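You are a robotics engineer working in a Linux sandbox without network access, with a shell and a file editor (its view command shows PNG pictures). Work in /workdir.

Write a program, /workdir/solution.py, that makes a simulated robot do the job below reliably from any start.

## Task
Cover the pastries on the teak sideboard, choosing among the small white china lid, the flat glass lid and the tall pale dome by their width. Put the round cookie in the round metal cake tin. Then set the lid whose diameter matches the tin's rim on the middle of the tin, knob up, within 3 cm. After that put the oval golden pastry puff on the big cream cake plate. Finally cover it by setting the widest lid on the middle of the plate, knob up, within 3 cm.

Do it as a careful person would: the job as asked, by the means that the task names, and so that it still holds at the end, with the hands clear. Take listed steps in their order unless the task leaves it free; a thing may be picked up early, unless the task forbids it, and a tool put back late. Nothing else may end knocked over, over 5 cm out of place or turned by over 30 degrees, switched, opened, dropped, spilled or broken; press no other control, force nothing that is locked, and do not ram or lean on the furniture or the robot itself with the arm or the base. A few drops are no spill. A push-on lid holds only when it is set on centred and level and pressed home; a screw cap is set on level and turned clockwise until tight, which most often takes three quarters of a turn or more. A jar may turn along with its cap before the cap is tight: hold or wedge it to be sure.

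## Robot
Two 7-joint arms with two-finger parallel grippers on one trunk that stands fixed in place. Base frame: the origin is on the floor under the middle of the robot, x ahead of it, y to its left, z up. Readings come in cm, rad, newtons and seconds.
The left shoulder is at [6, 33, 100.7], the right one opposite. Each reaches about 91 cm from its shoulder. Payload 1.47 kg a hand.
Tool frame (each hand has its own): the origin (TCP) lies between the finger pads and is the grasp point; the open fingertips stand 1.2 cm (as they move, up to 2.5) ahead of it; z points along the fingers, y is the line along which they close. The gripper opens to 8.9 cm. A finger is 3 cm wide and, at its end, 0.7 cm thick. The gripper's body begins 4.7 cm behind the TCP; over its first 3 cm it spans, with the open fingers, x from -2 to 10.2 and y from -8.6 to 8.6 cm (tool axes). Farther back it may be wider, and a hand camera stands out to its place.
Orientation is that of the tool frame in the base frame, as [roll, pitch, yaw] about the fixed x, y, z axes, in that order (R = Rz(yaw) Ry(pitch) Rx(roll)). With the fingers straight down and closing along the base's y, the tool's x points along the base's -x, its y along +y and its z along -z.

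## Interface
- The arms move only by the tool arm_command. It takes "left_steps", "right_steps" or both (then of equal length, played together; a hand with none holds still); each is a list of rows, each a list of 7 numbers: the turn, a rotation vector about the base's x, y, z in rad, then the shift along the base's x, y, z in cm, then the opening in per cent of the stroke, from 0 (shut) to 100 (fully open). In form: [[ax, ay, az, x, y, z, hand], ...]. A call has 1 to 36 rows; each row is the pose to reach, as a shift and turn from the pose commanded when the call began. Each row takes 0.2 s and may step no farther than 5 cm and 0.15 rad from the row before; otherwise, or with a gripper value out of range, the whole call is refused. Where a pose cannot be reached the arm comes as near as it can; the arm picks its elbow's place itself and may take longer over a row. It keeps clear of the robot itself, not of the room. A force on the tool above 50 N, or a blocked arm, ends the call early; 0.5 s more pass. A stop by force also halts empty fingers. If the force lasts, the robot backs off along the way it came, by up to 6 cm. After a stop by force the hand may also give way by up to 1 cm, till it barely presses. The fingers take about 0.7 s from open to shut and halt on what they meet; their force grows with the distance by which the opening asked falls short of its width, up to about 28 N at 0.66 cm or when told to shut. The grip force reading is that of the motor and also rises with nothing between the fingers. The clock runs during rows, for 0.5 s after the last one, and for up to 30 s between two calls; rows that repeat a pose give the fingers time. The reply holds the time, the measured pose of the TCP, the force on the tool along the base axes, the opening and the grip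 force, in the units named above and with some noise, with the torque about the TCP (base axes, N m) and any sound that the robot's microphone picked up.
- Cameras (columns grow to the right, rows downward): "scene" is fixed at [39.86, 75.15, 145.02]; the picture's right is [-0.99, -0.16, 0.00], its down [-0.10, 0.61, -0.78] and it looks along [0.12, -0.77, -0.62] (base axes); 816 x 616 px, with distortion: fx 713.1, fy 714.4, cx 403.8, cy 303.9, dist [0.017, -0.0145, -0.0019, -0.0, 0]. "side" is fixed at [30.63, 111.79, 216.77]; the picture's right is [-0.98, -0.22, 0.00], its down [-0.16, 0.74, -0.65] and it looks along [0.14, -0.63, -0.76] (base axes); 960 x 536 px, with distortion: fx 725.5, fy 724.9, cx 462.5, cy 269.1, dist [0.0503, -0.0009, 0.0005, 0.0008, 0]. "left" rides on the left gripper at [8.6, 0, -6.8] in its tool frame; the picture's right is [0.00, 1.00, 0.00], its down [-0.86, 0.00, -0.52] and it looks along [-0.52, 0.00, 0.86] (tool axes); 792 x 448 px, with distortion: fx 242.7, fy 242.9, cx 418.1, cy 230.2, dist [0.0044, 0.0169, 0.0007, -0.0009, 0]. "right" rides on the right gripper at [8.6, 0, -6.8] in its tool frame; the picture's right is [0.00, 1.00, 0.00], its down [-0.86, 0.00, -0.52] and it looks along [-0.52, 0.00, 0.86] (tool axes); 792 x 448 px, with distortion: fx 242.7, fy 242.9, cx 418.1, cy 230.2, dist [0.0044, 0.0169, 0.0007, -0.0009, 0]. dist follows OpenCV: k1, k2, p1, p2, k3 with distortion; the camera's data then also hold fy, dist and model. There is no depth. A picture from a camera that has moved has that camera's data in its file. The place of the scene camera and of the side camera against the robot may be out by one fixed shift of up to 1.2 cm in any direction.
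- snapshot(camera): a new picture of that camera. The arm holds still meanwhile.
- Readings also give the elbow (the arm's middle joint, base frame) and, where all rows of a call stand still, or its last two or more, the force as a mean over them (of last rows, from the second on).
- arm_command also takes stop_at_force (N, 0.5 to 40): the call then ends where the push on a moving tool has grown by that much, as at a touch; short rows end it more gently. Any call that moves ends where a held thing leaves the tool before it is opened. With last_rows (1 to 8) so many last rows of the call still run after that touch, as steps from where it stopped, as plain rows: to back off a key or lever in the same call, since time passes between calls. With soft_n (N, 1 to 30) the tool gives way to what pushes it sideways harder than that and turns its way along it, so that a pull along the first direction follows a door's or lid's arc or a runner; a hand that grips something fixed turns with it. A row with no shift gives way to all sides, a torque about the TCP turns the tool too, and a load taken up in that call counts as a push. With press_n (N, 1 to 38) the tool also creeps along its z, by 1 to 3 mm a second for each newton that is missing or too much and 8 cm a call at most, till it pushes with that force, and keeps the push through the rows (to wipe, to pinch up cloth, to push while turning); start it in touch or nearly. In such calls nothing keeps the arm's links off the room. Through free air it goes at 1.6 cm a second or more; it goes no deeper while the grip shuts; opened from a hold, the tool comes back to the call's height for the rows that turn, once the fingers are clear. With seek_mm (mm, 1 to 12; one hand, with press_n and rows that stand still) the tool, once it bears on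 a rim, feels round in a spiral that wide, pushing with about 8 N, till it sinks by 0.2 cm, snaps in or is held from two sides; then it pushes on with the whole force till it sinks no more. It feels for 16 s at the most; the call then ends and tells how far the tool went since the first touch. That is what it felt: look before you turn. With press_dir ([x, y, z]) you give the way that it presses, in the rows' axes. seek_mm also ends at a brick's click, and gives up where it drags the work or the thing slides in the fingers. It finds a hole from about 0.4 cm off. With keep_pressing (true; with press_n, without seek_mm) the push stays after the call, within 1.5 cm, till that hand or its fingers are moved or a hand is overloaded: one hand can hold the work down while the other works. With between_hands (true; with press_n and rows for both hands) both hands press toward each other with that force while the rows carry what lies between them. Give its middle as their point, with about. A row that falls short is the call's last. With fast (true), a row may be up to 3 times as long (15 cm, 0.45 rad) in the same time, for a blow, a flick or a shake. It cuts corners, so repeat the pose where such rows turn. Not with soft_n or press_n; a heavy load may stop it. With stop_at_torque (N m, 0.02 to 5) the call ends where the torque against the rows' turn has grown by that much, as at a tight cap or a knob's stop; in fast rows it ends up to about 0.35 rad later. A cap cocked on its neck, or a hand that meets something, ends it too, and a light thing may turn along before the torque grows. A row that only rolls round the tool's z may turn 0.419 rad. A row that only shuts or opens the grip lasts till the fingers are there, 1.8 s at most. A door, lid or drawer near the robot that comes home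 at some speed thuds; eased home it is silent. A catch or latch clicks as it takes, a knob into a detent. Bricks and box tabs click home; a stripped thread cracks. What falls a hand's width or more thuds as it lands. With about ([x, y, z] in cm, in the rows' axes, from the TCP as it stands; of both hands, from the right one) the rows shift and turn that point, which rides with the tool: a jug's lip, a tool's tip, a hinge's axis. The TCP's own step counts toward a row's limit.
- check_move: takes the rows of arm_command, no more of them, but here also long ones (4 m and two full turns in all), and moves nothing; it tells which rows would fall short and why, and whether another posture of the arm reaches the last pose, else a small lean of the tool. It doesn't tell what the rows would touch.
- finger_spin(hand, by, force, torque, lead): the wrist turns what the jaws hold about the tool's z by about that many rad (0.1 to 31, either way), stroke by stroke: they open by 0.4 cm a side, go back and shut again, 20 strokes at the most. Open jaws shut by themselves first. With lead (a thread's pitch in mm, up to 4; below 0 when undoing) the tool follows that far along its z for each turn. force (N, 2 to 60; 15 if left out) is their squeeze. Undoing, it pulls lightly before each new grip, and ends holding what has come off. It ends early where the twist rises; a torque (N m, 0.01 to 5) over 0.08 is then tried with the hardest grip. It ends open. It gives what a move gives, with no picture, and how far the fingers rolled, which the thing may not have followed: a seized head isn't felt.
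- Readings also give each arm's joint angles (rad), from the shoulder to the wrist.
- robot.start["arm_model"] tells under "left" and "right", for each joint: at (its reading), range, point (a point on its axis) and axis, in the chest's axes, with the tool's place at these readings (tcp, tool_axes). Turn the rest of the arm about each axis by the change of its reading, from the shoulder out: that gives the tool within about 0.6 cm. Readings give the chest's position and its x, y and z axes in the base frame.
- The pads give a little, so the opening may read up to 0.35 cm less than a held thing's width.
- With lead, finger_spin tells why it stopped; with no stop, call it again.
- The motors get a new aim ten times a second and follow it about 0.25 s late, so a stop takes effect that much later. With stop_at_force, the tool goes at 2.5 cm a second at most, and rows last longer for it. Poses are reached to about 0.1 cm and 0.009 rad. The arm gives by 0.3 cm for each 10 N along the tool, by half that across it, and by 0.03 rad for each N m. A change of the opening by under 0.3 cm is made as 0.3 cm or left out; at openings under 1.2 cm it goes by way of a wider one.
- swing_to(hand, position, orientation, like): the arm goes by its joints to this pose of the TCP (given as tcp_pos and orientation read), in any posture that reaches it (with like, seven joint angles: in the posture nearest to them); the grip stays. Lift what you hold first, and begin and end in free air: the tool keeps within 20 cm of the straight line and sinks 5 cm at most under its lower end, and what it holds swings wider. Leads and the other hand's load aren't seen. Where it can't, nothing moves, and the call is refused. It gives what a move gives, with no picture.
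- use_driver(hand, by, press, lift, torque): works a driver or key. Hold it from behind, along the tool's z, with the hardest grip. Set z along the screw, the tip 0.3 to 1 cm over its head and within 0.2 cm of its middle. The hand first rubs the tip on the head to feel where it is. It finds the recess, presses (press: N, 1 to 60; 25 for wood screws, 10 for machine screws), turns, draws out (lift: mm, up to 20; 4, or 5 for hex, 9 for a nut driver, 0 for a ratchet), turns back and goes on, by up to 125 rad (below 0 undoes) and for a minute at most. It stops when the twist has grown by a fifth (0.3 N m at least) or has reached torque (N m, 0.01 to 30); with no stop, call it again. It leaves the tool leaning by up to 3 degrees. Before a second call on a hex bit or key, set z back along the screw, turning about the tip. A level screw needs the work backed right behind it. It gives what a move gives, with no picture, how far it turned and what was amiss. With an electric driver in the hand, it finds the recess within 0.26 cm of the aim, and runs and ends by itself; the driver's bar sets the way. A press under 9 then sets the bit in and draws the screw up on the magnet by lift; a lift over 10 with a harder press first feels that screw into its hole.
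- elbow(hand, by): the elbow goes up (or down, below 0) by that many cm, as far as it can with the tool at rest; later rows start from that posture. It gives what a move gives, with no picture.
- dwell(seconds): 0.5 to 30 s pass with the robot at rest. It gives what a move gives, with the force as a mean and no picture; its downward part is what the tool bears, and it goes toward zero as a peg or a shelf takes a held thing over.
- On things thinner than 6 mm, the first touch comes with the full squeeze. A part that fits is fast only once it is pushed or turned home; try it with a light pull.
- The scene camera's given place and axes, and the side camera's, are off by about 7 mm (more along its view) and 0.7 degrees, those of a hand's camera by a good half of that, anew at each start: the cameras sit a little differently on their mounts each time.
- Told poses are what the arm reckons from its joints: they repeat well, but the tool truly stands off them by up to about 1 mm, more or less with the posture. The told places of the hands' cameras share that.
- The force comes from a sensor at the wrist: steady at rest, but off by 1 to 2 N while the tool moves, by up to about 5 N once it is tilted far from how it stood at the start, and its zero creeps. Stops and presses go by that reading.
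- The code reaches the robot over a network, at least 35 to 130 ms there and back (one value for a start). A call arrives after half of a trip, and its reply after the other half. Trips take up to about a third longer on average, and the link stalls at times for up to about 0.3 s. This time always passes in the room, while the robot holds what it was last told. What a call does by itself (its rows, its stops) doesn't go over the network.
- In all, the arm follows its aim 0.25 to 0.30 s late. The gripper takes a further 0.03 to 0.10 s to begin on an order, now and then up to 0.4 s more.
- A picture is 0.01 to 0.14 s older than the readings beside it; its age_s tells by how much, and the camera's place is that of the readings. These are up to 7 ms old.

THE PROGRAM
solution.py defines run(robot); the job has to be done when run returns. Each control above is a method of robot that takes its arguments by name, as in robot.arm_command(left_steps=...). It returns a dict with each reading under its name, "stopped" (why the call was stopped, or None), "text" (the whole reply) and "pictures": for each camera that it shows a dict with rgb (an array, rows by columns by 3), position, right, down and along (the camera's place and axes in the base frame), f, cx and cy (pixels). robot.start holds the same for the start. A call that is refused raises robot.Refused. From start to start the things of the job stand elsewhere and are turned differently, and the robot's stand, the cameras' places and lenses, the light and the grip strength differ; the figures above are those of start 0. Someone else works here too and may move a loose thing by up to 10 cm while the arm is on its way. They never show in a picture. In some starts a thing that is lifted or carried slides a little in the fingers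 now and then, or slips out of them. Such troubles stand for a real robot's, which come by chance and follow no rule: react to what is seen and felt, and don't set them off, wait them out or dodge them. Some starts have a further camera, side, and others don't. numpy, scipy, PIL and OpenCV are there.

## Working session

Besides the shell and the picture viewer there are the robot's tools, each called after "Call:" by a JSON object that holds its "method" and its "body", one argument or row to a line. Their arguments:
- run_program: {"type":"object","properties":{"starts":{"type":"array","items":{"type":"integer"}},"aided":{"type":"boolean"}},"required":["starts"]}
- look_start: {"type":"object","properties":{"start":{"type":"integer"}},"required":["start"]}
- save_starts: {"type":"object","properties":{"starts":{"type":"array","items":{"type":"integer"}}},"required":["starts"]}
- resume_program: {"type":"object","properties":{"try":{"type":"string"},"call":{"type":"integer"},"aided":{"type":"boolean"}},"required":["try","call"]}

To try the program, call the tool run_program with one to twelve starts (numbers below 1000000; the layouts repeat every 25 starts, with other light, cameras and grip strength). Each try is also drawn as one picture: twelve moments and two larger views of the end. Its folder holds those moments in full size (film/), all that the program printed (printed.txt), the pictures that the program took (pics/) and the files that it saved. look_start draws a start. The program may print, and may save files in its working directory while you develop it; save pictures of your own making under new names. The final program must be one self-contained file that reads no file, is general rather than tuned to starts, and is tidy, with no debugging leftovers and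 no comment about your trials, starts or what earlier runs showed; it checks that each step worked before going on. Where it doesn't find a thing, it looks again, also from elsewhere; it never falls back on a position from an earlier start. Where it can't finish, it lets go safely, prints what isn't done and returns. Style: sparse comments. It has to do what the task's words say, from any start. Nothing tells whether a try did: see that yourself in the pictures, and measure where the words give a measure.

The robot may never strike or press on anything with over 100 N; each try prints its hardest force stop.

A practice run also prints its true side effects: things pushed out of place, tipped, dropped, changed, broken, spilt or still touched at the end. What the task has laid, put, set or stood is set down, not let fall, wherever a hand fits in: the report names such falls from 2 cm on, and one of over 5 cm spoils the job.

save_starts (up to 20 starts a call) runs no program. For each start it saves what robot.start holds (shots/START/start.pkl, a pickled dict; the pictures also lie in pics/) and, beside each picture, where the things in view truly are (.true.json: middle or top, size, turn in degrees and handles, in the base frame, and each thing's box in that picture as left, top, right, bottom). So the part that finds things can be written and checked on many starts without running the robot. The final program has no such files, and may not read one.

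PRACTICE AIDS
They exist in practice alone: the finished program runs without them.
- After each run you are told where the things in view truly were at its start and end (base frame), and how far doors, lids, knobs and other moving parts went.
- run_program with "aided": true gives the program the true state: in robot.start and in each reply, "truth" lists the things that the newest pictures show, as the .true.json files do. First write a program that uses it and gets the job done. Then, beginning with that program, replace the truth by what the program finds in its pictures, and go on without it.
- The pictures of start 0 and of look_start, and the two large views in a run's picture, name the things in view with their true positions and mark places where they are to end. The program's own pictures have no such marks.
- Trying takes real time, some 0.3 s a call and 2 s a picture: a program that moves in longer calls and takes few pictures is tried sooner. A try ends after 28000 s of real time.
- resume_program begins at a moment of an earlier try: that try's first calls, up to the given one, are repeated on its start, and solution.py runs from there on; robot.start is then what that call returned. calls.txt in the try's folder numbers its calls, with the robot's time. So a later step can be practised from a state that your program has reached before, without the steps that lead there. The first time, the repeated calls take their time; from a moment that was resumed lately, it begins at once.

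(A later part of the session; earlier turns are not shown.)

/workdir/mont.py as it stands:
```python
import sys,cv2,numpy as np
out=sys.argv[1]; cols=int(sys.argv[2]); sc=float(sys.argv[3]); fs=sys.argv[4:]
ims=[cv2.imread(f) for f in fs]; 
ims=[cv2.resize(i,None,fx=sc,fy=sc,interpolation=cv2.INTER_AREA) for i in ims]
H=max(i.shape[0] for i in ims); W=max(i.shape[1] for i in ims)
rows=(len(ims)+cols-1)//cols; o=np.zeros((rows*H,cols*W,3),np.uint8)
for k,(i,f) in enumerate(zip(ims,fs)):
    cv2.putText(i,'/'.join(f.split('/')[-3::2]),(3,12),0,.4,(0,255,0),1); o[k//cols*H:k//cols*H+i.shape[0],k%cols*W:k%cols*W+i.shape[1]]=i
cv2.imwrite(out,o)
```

Call:
{"method": "run_program", "body": {
  "starts": [7010,7035,7060,7000,7001,7002,7003,7004,7005,7006,7007,7008]
}}

```text
start 7010: the simulator could not run this start; take another

start 7035: the program ran to its end; ended at 244 s after 181 calls; force stops 0; side effects: none; picture: runs/096_start7035/film.png
truly, at the start (base frame, cm): cashew cookie middle [28.6, -43.6, 83.4], turned 121.0 degrees; round cake tin middle [45.3, -38.2, 86.0], turned -135.0 degrees; glass pot lid middle [60.1, -51.6, 85.2], turned -135.0 degrees; curry puff middle [22.4, -50.3, 84.3], turned 108.0 degrees; cake plate middle [65.8, -23.3, 83.9], turned -135.0 degrees; cake dome middle [41.6, -61.3, 89.5], turned -135.0 degrees
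truly, at the end (base frame, cm): cashew cookie middle [45.4, -38.3, 83.7], turned 120.0 degrees; round cake tin middle [45.3, -38.2, 86.0], turned -135.0 degrees; glass pot lid middle [45.4, -38.3, 91.2], turned -147.0 degrees; curry puff middle [65.7, -23.6, 85.1], turned -141.0 degrees; cake plate middle [65.8, -23.3, 83.9], turned -135.0 degrees; cake dome middle [65.9, -23.5, 90.5], turned -128.0 degrees
truly, parts that move: back blind slat turns from -2 (shut) to 70 (open) degrees: 0 at the start, 0 to 0 on the way, 0 at the end; back blind slat turns from -2 (shut) to 70 (open) degrees: 0 at the start, 0 to 0 on the way, -0 at the end; back blind slat turns from -2 (shut) to 70 (open) degrees: 0 at the start, 0 to 0 on the way, 0 at the end; back blind slat turns from -2 (shut) to 70 (open) degrees: 0 at the start, 0 to 0 on the way, 0 at the end; back blind slat turns from -2 (shut) to 70 (open) degrees: 0 at the start, 0 to 0 on the way, 0 at the end; back blind slat turns from -2 (shut) to 70 (open) degrees: 0 at the start, 0 to 0 on the way, 0 at the end; back blind slat turns from -2 (shut) to 70 (open) degrees: 0 at the start, 0 to 0 on the way, 0 at the end; back blind slat turns from -2 (shut) to 70 (open) degrees: 0 at the start, 0 to 0 on the way, 0 at the end
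Trying again: the right arm did not keep to its way

start 7060: the program ran to its end; ended at 304 s after 224 calls; force stops 0; side effects: none; picture: runs/096_start7060/film.png
truly, at the start (base frame, cm): cashew cookie middle [28.6, -43.6, 83.4], turned 121.0 degrees; round cake tin middle [45.3, -38.2, 86.0], turned -135.0 degrees; glass pot lid middle [60.1, -51.6, 85.2], turned -135.0 degrees; curry puff middle [22.4, -50.3, 84.3], turned 108.0 degrees; cake plate middle [65.8, -23.3, 83.9], turned -135.0 degrees; cake dome middle [41.6, -61.3, 89.5], turned -135.0 degrees; china mug lid middle [70.0, -3.5, 84.5], turned -135.0 degrees; back blind slat middle [61.2, -61.8, 145.5], turned to 0.0 degrees (shut -2.0, open 70.0); back blind slat middle [55.8, -67.2, 145.5], turned to 0.0 degrees (shut -2.0, open 70.0); back blind slat middle [66.6, -56.4, 145.5], turned to 0.0 degrees (shut -2.0, open 70.0); back blind slat middle [50.4, -72.6, 145.5], turned to 0.0 degrees (shut -2.0, open 70.0); back blind slat middle [72.1, -51.0, 145.5], turned to 0.0 degrees (shut -2.0, open 70.0)
truly, at the end (base frame, cm): cashew cookie middle [45.4, -38.2, 83.7], turned -175.0 degrees; round cake tin middle [45.3, -38.2, 86.0], turned -135.0 degrees; glass pot lid middle [45.4, -37.8, 91.2], turned 178.0 degrees; curry puff middle [65.9, -23.5, 85.1], turned -118.0 degrees; cake plate middle [65.8, -23.3, 83.9], turned -135.0 degrees; cake dome middle [65.9, -23.4, 90.5], turned -109.0 degrees; china mug lid middle [70.0, -3.5, 84.5], turned -135.0 degrees; drinking glass middle [86.3, -19.8, 88.8], turned -135.0 degrees
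truly, parts that move: back blind slat turns from -2 (shut) to 70 (open) degrees: 0 at the start, 0 to 0 on the way, 0 at the end; back blind slat turns from -2 (shut) to 70 (open) degrees: 0 at the start, 0 to 0 on the way, 0 at the end; back blind slat turns from -2 (shut) to 70 (open) degrees: 0 at the start, 0 to 0 on the way, 0 at the end; back blind slat turns from -2 (shut) to 70 (open) degrees: 0 at the start, 0 to 0 on the way, 0 at the end; back blind slat turns from -2 (shut) to 70 (open) degrees: 0 at the start, 0 to 0 on the way, -0 at the end; back blind slat turns from -2 (shut) to 70 (open) degrees: 0 at the start, 0 to 0 on the way, 0 at the end; back blind slat turns from -2 (shut) to 70 (open) degrees: 0 at the start, 0 to 0 on the way, 0 at the end; back blind slat turns from -2 (shut) to 70 (open) degrees: 0 at the start, 0 to 0 on the way, 0 at the end

start 7000: the program ran to its end; ended at 144 s after 112 calls; force stops 0; side effects: none; picture: runs/096_start7000/film.png
truly, at the start (base frame, cm): cashew cookie middle [53.1, -13.7, 83.4], turned 81.0 degrees; round cake tin middle [59.0, 0.0, 86.0], turned -90.0 degrees; glass pot lid middle [79.0, 1.0, 85.2], turned -90.0 degrees; curry puff middle [50.3, -23.5, 84.3], turned -128.0 degrees; cake plate middle [63.0, 25.0, 83.9], turned -90.0 degrees; cake dome middle [72.7, -19.0, 89.5], turned -90.0 degrees; china mug lid middle [52.0, 42.0, 84.5], turned -90.0 degrees; drinking glass middle [61.0, 50.0, 88.8], turned -90.0 degrees; drinking glass middle [75.0, 42.0, 88.8], turned -90.0 degrees; big black oven door middle [48.0, -57.4, 103.1], turned to 0.0 degrees (shut 0.0, open 88.0)
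truly, at the end (base frame, cm): cashew cookie middle [58.9, -0.1, 83.7], turned 84.0 degrees; round cake tin middle [59.0, 0.0, 86.0], turned -90.0 degrees; glass pot lid middle [58.9, -0.2, 91.2], turned -90.0 degrees; cake plate middle [63.0, 25.0, 83.9], turned -90.0 degrees; cake dome middle [62.9, 24.7, 90.5], turned -69.0 degrees; big black oven door middle [48.0, -57.4, 103.1], turned to 0.0 degrees (shut 0.0, open 88.0); pink towel middle [56.4, -61.0, 117.3], its own corners [[45.9, -28.8, 103.7], [47.0, -95.9, 104.9], [77.2, -93.2, 113.3], [77.1, -29.3, 113.0]], 69% lying open; back blind slat middle [87.0, 2.2, 145.5], turned to 0.0 degrees (shut -2.0, open 70.0); back blind slat middle [87.0, 9.9, 145.5], turned to 0.0 degrees (shut -2.0, open 70.0)
truly, parts that move: big black oven door turns from 0 (shut) to 88 (open) degrees: 0 at the start, 0 to 0 on the way, 0 at the end; back blind slat turns from -2 (shut) to 70 (open) degrees: 0 at the start, 0 to 0 on the way, 0 at the end; back blind slat turns from -2 (shut) to 70 (open) degrees: 0 at the start, 0 to 0 on the way, 0 at the end; back blind slat turns from -2 (shut) to 70 (open) degrees: 0 at the start, 0 to 0 on the way, 0 at the end; teak sideboard eighth door turns from 0 (shut) to 100 (open) degrees: 0 at the start, 0 to 0 on the way, 0 at the end

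start 7001: the program ran to its end; ended at 153 s after 114 calls; force stops 0; side effects: none; picture: runs/096_start7001/film.png
truly, at the start (base frame, cm): cashew cookie middle [51.4, -22.0, 83.4], turned 22.0 degrees; round cake tin middle [54.0, -5.0, 86.0], turned -90.0 degrees; glass pot lid middle [74.0, -4.0, 85.2], turned -90.0 degrees; curry puff middle [44.8, -25.1, 84.3], turned -87.0 degrees; cake plate middle [58.0, 20.0, 83.9], turned -90.0 degrees; cake dome middle [67.7, -24.0, 89.5], turned -90.0 degrees; china mug lid middle [47.0, 37.0, 84.5], turned -90.0 degrees; big black oven door middle [43.0, -62.4, 103.1], turned to 0.0 degrees (shut 0.0, open 88.0)
truly, at the end (base frame, cm): cashew cookie middle [54.0, -4.7, 83.7], turned 13.0 degrees; round cake tin middle [54.0, -5.0, 86.0], turned -90.0 degrees; glass pot lid middle [54.1, -4.8, 91.2], turned -90.0 degrees; cake plate middle [58.0, 20.0, 83.9], turned -90.0 degrees; cake dome middle [58.1, 20.1, 90.5], turned -92.0 degrees; big black oven door middle [43.0, -62.4, 103.1], turned to 0.0 degrees (shut 0.0, open 88.0); pink towel middle [51.4, -66.0, 117.3], its own corners [[40.9, -33.8, 103.7], [42.0, -100.9, 104.9], [72.2, -98.2, 113.3], [72.1, -34.3, 113.0]], 69% lying open; back blind slat middle [82.0, -2.8, 145.5], turned to 0.0 degrees (shut -2.0, open 70.0); back blind slat middle [82.0, 4.9, 145.5], turned to -0.0 degrees (shut -2.0, open 70.0); back blind slat middle [82.0, -10.4, 145.5], turned to 0.0 degrees (shut -2.0, open 70.0)
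truly, parts that move: big black oven door turns from 0 (shut) to 88 (open) degrees: 0 at the start, 0 to 0 on the way, 0 at the end; back blind slat turns from -2 (shut) to 70 (open) degrees: 0 at the start, 0 to 0 on the way, -0 at the end; back blind slat turns from -2 (shut) to 70 (open) degrees: 0 at the start, 0 to 0 on the way, 0 at the end; teak sideboard eighth door turns from 0 (shut) to 100 (open) degrees: 0 at the start, 0 to 0 on the way, 0 at the end; back blind slat turns from -2 (shut) to 70 (open) degrees: 0 at the start, 0 to 0 on the way, 0 at the end; back blind slat turns from -2 (shut) to 70 (open) degrees: 0 at the start, 0 to 0 on the way, 0 at the end; back blind slat turns from -2 (shut) to 70 (open) degrees: 0 at the start, 0 to 0 on the way, 0 at the end

start 7002: the program ran to its end; ended at 205 s after 145 calls; force stops 0; side effects: none; picture: runs/096_start7002/film.png
truly, at the start (base frame, cm): cashew cookie middle [59.6, -13.8, 83.4], turned 41.0 degrees; round cake tin middle [64.0, 0.0, 86.0], turned -90.0 degrees; glass pot lid middle [84.0, 1.0, 85.2], turned -90.0 degrees; curry puff middle [57.9, -24.6, 84.3], turned -164.0 degrees; cake plate middle [68.0, 25.0, 83.9], turned -90.0 degrees; cake dome middle [77.7, -19.0, 89.5], turned -90.0 degrees; big black oven door middle [53.0, -57.4, 103.1], turned to 0.0 degrees (shut 0.0, open 88.0); pink towel middle [61.4, -61.0, 117.3], its own corners [[50.9, -28.8, 103.6], [52.1, -95.9, 104.9], [82.2, -93.2, 113.3], [82.1, -29.3, 113.0]], 69% lying open; big black oven timer dial middle [51.8, -88.5, 95.4], turned to 0.0 degrees (shut 0.0, open 180.0); big black oven middle [69.4, -61.0, 101.2], turned -90.0 degrees; china mug lid middle [57.0, 42.0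, 84.5], turned -90.0 degrees
truly, at the end (base frame, cm): cashew cookie middle [63.9, 0.2, 83.7], turned 37.0 degrees; round cake tin middle [64.0, 0.0, 86.0], turned -90.0 degrees; glass pot lid middle [63.9, 0.1, 91.2], turned -91.0 degrees; cake plate middle [68.0, 25.0, 83.9], turned -90.0 degrees; cake dome middle [68.2, 25.0, 90.5], turned -94.0 degrees; big black oven door middle [53.0, -57.4, 103.1], turned to 0.0 degrees (shut 0.0, open 88.0); back blind slat middle [92.0, 9.9, 145.5], turned to 0.0 degrees (shut -2.0, open 70.0); back blind slat middle [92.0, 2.2, 145.5], turned to 0.0 degrees (shut -2.0, open 70.0); pink towel middle [61.4, -61.0, 117.3], its own corners [[50.9, -28.8, 103.6], [52.1, -95.9, 104.9], [82.2, -93.2, 113.3], [82.1, -29.3, 113.0]], 69% lying open; back blind slat middle [92.0, 17.5, 145.5], turned to 0.0 degrees (shut -2.0, open 70.0); drinking glass middle [80.0, 42.0, 88.8], turned -90.0 degrees; back blind slat middle [92.0, -5.4, 145.5], turned to 0.0 degrees (shut -2.0, open 70.0)
truly, parts that move: big black oven door turns from 0 (shut) to 88 (open) degrees: 0 at the start, 0 to 0 on the way, 0 at the end; big black oven timer dial turns from 0 (shut) to 180 (open) degrees: 0 at the start, 0 to 0 on the way, 0 at the end; teak sideboard eighth door turns from 0 (shut) to 100 (open) degrees: 0 at the start, 0 to 0 on the way, 0 at the end; back blind slat turns from -2 (shut) to 70 (open) degrees: 0 at the start, 0 to 0 on the way, 0 at the end; back blind slat turns from -2 (shut) to 70 (open) degrees: 0 at the start, 0 to 0 on the way, 0 at the end; back blind slat turns from -2 (shut) to 70 (open) degrees: 0 at the start, 0 to 0 on the way, 0 at the end; back blind slat turns from -2 (shut) to 70 (open) degrees: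 0 at the start, 0 to 0 on the way, 0 at the end

start 7003: the program ran to its end; ended at 147 s after 112 calls; force stops 0; side effects: none; picture: runs/096_start7003/film.png
truly, at the start (base frame, cm): cashew cookie middle [51.7, -8.1, 83.4], turned 16.0 degrees; round cake tin middle [60.0, 6.2, 86.0], turned -180.0 degrees; glass pot lid middle [79.0, 6.0, 85.2], turned -90.0 degrees; curry puff middle [49.7, -19.7, 84.3], turned 43.0 degrees; cake plate middle [63.0, 30.0, 83.9], turned -90.0 degrees; cake dome middle [72.7, -14.0, 89.5], turned -90.0 degrees; china mug lid middle [52.0, 47.0, 84.5], turned -90.0 degrees; big black oven door middle [48.0, -52.4, 103.1], turned to 0.0 degrees (shut 0.0, open 88.0); drinking glass middle [61.0, 55.0, 88.8], turned -90.0 degrees
truly, at the end (base frame, cm): cashew cookie middle [59.9, 6.3, 83.7], turned 17.0 degrees; round cake tin middle [60.0, 6.2, 86.0], turned -180.0 degrees; glass pot lid middle [60.0, 6.5, 91.2], turned -85.0 degrees; cake plate middle [63.0, 30.0, 83.9], turned -90.0 degrees; cake dome middle [62.9, 30.1, 90.5], turned -98.0 degrees; big black oven door middle [48.0, -52.4, 103.1], turned to 0.0 degrees (shut 0.0, open 88.0); pink towel middle [56.4, -56.0, 117.3], its own corners [[46.3, -24.1, 103.6], [47.1, -90.9, 104.9], [77.2, -88.2, 113.3], [77.1, -24.3, 113.0]], 68% lying open; back blind slat middle [87.0, 7.2, 145.5], turned to 0.0 degrees (shut -2.0, open 70.0); back blind slat middle [87.0, 14.9, 145.5], turned to 0.0 degrees (shut -2.0, open 70.0)
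truly, parts that move: big black oven door turns from 0 (shut) to 88 (open) degrees: 0 at the start, 0 to 0 on the way, 0 at the end; back blind slat turns from -2 (shut) to 70 (open) degrees: 0 at the start, 0 to 0 on the way, 0 at the end; back blind slat turns from -2 (shut) to 70 (open) degrees: 0 at the start, 0 to 0 on the way, 0 at the end; teak sideboard eighth door turns from 0 (shut) to 100 (open) degrees: 0 at the start, 0 to 0 on the way, 0 at the end

start 7004: the program ran to its end; ended at 145 s after 113 calls; force stops 0; side effects: none; picture: runs/096_start7004/film.png
truly, at the start (base frame, cm): cashew cookie middle [55.5, -15.0, 83.4], turned 9.0 degrees; round cake tin middle [59.0, 0.0, 86.0], turned -90.0 degrees; glass pot lid middle [79.0, 1.0, 85.2], turned -90.0 degrees; curry puff middle [56.5, -23.3, 84.3], turned 142.0 degrees; cake plate middle [63.0, 25.0, 83.9], turned -90.0 degrees; cake dome middle [72.7, -19.0, 89.5], turned -90.0 degrees; china mug lid middle [52.0, 42.0, 84.5], turned -90.0 degrees; big black oven door middle [48.0, -57.4, 103.1], turned to 0.0 degrees (shut 0.0, open 88.0)
truly, at the end (base frame, cm): cashew cookie middle [59.0, 0.2, 83.7], turned 5.0 degrees; round cake tin middle [59.0, 0.0, 86.0], turned -90.0 degrees; glass pot lid middle [59.0, 0.2, 91.2], turned -90.0 degrees; cake plate middle [63.0, 25.0, 83.9], turned -90.0 degrees; cake dome middle [63.2, 25.2, 90.5], turned -90.0 degrees; big black oven door middle [48.0, -57.4, 103.1], turned to 0.0 degrees (shut 0.0, open 88.0); pink towel middle [56.4, -61.0, 117.3], its own corners [[45.9, -28.8, 103.7], [47.0, -95.9, 104.9], [77.2, -93.2, 113.3], [77.1, -29.3, 113.0]], 69% lying open; back blind slat middle [87.0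, 2.2, 145.5], turned to 0.1 degrees (shut -2.0, open 70.0); back blind slat middle [87.0, 9.9, 145.5], turned to 0.1 degrees (shut -2.0, open 70.0)
truly, parts that move: big black oven door turns from 0 (shut) to 88 (open) degrees: 0 at the start, 0 to 0 on the way, 0 at the end; back blind slat turns from -2 (shut) to 70 (open) degrees: 0 at the start, 0 to 0.1 on the way, 0.1 at the end; back blind slat turns from -2 (shut) to 70 (open) degrees: 0 at the start, 0 to 0.1 on the way, 0.1 at the end; back blind slat turns from -2 (shut) to 70 (open) degrees: 0 at the start, 0 to 0 on the way, 0 at the end; teak sideboard eighth door turns from 0 (shut) to 100 (open) degrees: 0 at the start, 0 to 0 on the way, 0 at the end; back blind slat turns from -2 (shut) to 70 (open) degrees: 0 at the start, 0 to 0 on the way, 0 at the end; back blind slat turns from -2 (shut) to 70 (open) degrees: 0 at the start, 0 to 0 on the way, 0 at the end

start 7005: the program ran to its end; ended at 200 s after 153 calls; force stops 0; side effects: none; picture: runs/096_start7005/film.png
truly, at the start (base frame, cm): cashew cookie middle [54.0, -10.0, 83.4], turned -90.0 degrees; round cake tin middle [55.8, 6.4, 86.0], turned -179.0 degrees; glass pot lid middle [79.0, 6.0, 85.2], turned -90.0 degrees; curry puff middle [57.2, -17.9, 84.3], turned -140.0 degrees; cake plate middle [63.0, 30.0, 83.9], turned -90.0 degrees; cake dome middle [72.7, -14.0, 89.5], turned -90.0 degrees; china mug lid middle [52.0, 47.0, 84.5], turned -90.0 degrees; drinking glass middle [61.0, 55.0, 88.8], turned -90.0 degrees
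truly, at the end (base frame, cm): cashew cookie middle [56.1, 6.7, 83.7], turned -93.0 degrees; round cake tin middle [55.8, 6.4, 86.0], turned -179.0 degrees; glass pot lid middle [56.0, 6.6, 91.2], turned -90.0 degrees; cake plate middle [63.0, 30.0, 83.9], turned -90.0 degrees; cake dome middle [63.4, 30.0, 90.5], turned -90.0 degrees; big black oven door middle [48.0, -52.4, 103.1], turned to 0.0 degrees (shut 0.0, open 88.0); pink towel middle [56.4, -56.0, 117.3], its own corners [[45.9, -23.7, 103.6], [47.1, -90.9, 104.9], [77.2, -88.2, 113.3], [77.1, -24.3, 113.0]], 69% lying open; back blind slat middle [87.0, 7.2, 145.5], turned to 0.0 degrees (shut -2.0, open 70.0); back blind slat middle [87.0, 14.9, 145.5], turned to 0.0 degrees (shut -2.0, open 70.0)
truly, parts that move: big black oven door turns from 0 (shut) to 88 (open) degrees: 0 at the start, 0 to 0 on the way, 0 at the end; back blind slat turns from -2 (shut) to 70 (open) degrees: 0 at the start, 0 to 0 on the way, 0 at the end; back blind slat turns from -2 (shut) to 70 (open) degrees: 0 at the start, 0 to 0 on the way, 0 at the end; back blind slat turns from -2 (shut) to 70 (open) degrees: 0 at the start, 0 to 0 on the way, 0 at the end; teak sideboard eighth door turns from 0 (shut) to 100 (open) degrees: 0 at the start, 0 to 0 on the way, 0 at the end; back blind slat turns from -2 (shut) to 70 (open) degrees: 0 at the start, 0 to 0 on the way, 0 at the end; back blind slat turns from -2 (shut) to 70 (open) degrees: 0 at the start, 0 to 0 on the way, 0 at the end
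Trying again: the dome slipped out

start 7006: the program ran to its end; ended at 143 s after 112 calls; force stops 0; side effects: none; picture: runs/096_start7006/film.png
truly, at the start (base frame, cm): cashew cookie middle [56.2, -14.8, 83.4], turned 42.0 degrees; round cake tin middle [59.0, 0.0, 86.0], turned -90.0 degrees; glass pot lid middle [79.0, 1.0, 85.2], turned -90.0 degrees; curry puff middle [50.6, -24.0, 84.3], turned 135.0 degrees; cake plate middle [63.0, 25.0, 83.9], turned -90.0 degrees; cake dome middle [72.7, -19.0, 89.5], turned -90.0 degrees; big black oven door middle [48.0, -57.3, 103.1], turned to 0.0 degrees (shut 0.0, open 88.0); china mug lid middle [52.0, 42.0, 84.5], turned -90.0 degrees
truly, at the end (base frame, cm): cashew cookie middle [59.1, -0.3, 83.7], turned 42.0 degrees; round cake tin middle [59.0, 0.0, 86.0], turned -90.0 degrees; glass pot lid middle [59.0, -0.2, 91.2], turned -89.0 degrees; cake plate middle [63.0, 25.0, 83.9], turned -90.0 degrees; cake dome middle [63.4, 24.9, 90.5], turned -88.0 degrees; big black oven door middle [48.0, -57.3, 103.1], turned to 0.0 degrees (shut 0.0, open 88.0); pink towel middle [56.4, -61.0, 117.3], its own corners [[45.9, -28.8, 103.7], [47.1, -95.9, 104.9], [77.2, -93.2, 113.3], [77.1, -29.3, 113.0]], 69% lying open; back blind slat middle [87.0, 2.2, 145.5], turned to 0.0 degrees (shut -2.0, open 70.0); back blind slat middle [87.0, 9.9, 145.5], turned to 0.0 degrees (shut -2.0, open 70.0)
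truly, parts that move: big black oven door turns from 0 (shut) to 88 (open) degrees: 0 at the start, 0 to 0 on the way, 0 at the end; back blind slat turns from -2 (shut) to 70 (open) degrees: 0 at the start, 0 to 0 on the way, 0 at the end; back blind slat turns from -2 (shut) to 70 (open) degrees: 0 at the start, 0 to 0 on the way, 0 at the end; teak sideboard eighth door turns from 0 (shut) to 100 (open) degrees: 0 at the start, 0 to 0 on the way, 0 at the end; back blind slat turns from -2 (shut) to 70 (open) degrees: 0 at the start, 0 to 0 on the way, 0 at the end; back blind slat turns from -2 (shut) to 70 (open) degrees: 0 at the start, 0 to 0 on the way, 0 at the end

start 7007: the program ran to its end; ended at 178 s after 137 calls; force stops 0; side effects: none; picture: runs/096_start7007/film.png
truly, at the start (base frame, cm): cashew cookie middle [50.2, -16.3, 83.4], turned -44.0 degrees; round cake tin middle [59.0, 0.0, 86.0], turned -90.0 degrees; glass pot lid middle [79.0, 1.0, 85.2], turned -90.0 degrees; curry puff middle [52.1, -23.3, 84.3], turned 6.0 degrees; cake plate middle [63.0, 25.0, 83.9], turned -90.0 degrees; cake dome middle [72.7, -19.0, 89.5], turned -90.0 degrees; big black oven door middle [48.0, -57.4, 103.1], turned to 0.0 degrees (shut 0.0, open 88.0)
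truly, at the end (base frame, cm): cashew cookie middle [58.9, 0.2, 83.7], turned -46.0 degrees; round cake tin middle [59.0, 0.0, 86.0], turned -90.0 degrees; glass pot lid middle [58.8, 0.0, 91.2], turned -77.0 degrees; cake plate middle [63.0, 25.0, 83.9], turned -90.0 degrees; cake dome middle [62.9, 25.0, 90.5], turned -89.0 degrees; big black oven door middle [48.0, -57.4, 103.1], turned to 0.0 degrees (shut 0.0, open 88.0); pink towel middle [56.4, -61.0, 117.3], its own corners [[45.9, -28.8, 103.7], [47.0, -95.9, 104.9], [77.2, -93.2, 113.3], [77.1, -29.3, 113.0]], 69% lying open; back blind slat middle [87.0, 2.2, 145.5], turned to 0.0 degrees (shut -2.0, open 70.0); back blind slat middle [87.0, 9.9, 145.5], turned to 0.0 degrees (shut -2.0, open 70.0)
truly, parts that move: big black oven door turns from 0 (shut) to 88 (open) degrees: 0 at the start, 0 to 0 on the way, 0 at the end; back blind slat turns from -2 (shut) to 70 (open) degrees: 0 at the start, 0 to 0 on the way, 0 at the end; back blind slat turns from -2 (shut) to 70 (open) degrees: 0 at the start, 0 to 0 on the way, 0 at the end; teak sideboard eighth door turns from 0 (shut) to 100 (open) degrees: 0 at the start, 0 to 0 on the way, 0 at the end

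start 7008: the program ran to its end; ended at 164 s after 129 calls; force stops 0; side effects: none; picture: runs/096_start7008/film.png
truly, at the start (base frame, cm): cashew cookie middle [52.3, -13.9, 83.4], turned 170.0 degrees; round cake tin middle [59.0, 1.3, 86.0], turned 87.0 degrees; glass pot lid middle [79.0, 1.0, 85.2], turned -90.0 degrees; curry puff middle [50.2, -25.4, 84.3], turned 26.0 degrees; cake plate middle [63.0, 25.0, 83.9], turned -90.0 degrees; cake dome middle [72.7, -19.0, 89.5], turned -90.0 degrees; china mug lid middle [52.0, 42.0, 84.5], turned -90.0 degrees; drinking glass middle [61.0, 50.0, 88.8], turned -90.0 degrees; big black oven door middle [48.0, -57.4, 103.1], turned to 0.0 degrees (shut 0.0, open 88.0); drinking glass middle [75.0, 42.0, 88.8], turned -90.0 degrees
truly, at the end (base frame, cm): cashew cookie middle [59.1, 1.5, 83.7], turned 170.0 degrees; round cake tin middle [59.0, 1.3, 86.0], turned 87.0 degrees; glass pot lid middle [59.1, 1.4, 91.2], turned -90.0 degrees; cake plate middle [63.0, 25.0, 83.9], turned -90.0 degrees; cake dome middle [63.2, 24.9, 90.5], turned -89.0 degrees; big black oven door middle [48.0, -57.4, 103.1], turned to 0.0 degrees (shut 0.0, open 88.0); pink towel middle [56.4, -61.0, 117.3], its own corners [[45.9, -28.8, 103.7], [47.0, -95.9, 104.9], [77.2, -93.2, 113.3], [77.1, -29.3, 113.0]], 69% lying open; back blind slat middle [87.0, 2.2, 145.5], turned to 0.0 degrees (shut -2.0, open 70.0); back blind slat middle [87.0, 9.9, 145.5], turned to -0.0 degrees (shut -2.0, open 70.0)
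truly, parts that move: big black oven door turns from 0 (shut) to 88 (open) degrees: 0 at the start, 0 to 0 on the way, 0 at the end; back blind slat turns from -2 (shut) to 70 (open) degrees: 0 at the start, 0 to 0 on the way, 0 at the end; back blind slat turns from -2 (shut) to 70 (open) degrees: 0 at the start, 0 to 0 on the way, -0 at the end; teak sideboard eighth door turns from 0 (shut) to 100 (open) degrees: 0 at the start, 0 to 0 on the way, 0 at the end; back blind slat turns from -2 (shut) to 70 (open) degrees: 0 at the start, 0 to 0 on the way, 0 at the end; back blind slat turns from -2 (shut) to 70 (open) degrees: 0 at the start, 0 to 0 on the way, 0 at the end
```

```bash
cd /workdir && ls runs | tail -15 && cat puffm.sh && ./puffm.sh runs/096_start700* && cmp solution.py bak/solution_096.py && echo same
```

```text
095_start3035
095_start410
095_start5035
095_start6110
096_start7000
096_start7001
096_start7002
096_start7003
096_start7004
096_start7005
096_start7006
096_start7007
096_start7008
096_start7035
096_start7060
#!/bin/bash
# the scene picture taken while the dome hovers... and the one before the dome is lifted
cd /workdir; fs=""
for r in "$@"; do fs="$fs $(ls runs/$r/pics/*_scene.png | tail -4 | head -1)"; done
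python mont.py m.png 4 0.5 $fsls: cannot access 'runs/runs/096_start7000/pics/*_scene.png': No such file or directory
ls: cannot access 'runs/runs/096_start7001/pics/*_scene.png': No such file or directory
ls: cannot access 'runs/runs/096_start7002/pics/*_scene.png': No such file or directory
ls: cannot access 'runs/runs/096_start7003/pics/*_scene.png': No such file or directory
ls: cannot access 'runs/runs/096_start7004/pics/*_scene.png': No such file or directory
ls: cannot access 'runs/runs/096_start7005/pics/*_scene.png': No such file or directory
ls: cannot access 'runs/runs/096_start7006/pics/*_scene.png': No such file or directory
ls: cannot access 'runs/runs/096_start7007/pics/*_scene.png': No such file or directory
ls: cannot access 'runs/runs/096_start7008/pics/*_scene.png': No such file or directory
Traceback (most recent call last):
  File "/workdir/mont.py", line 5, in <module>
    H=max(i.shape[0] for i in ims); W=max(i.shape[1] for i in ims)
ValueError: max() iterable argument is empty
```

```bash
cd /workdir && ./puffm.sh $(cd runs; ls -d 096_start700*) ; cmp solution.py bak/solution_096.py && echo same; cat runs/096_start7035/printed.txt; cat runs/096_start7005/printed.txt
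```

```text
same
Trying again: the right arm did not keep to its way
Trying again: the dome slipped out
```

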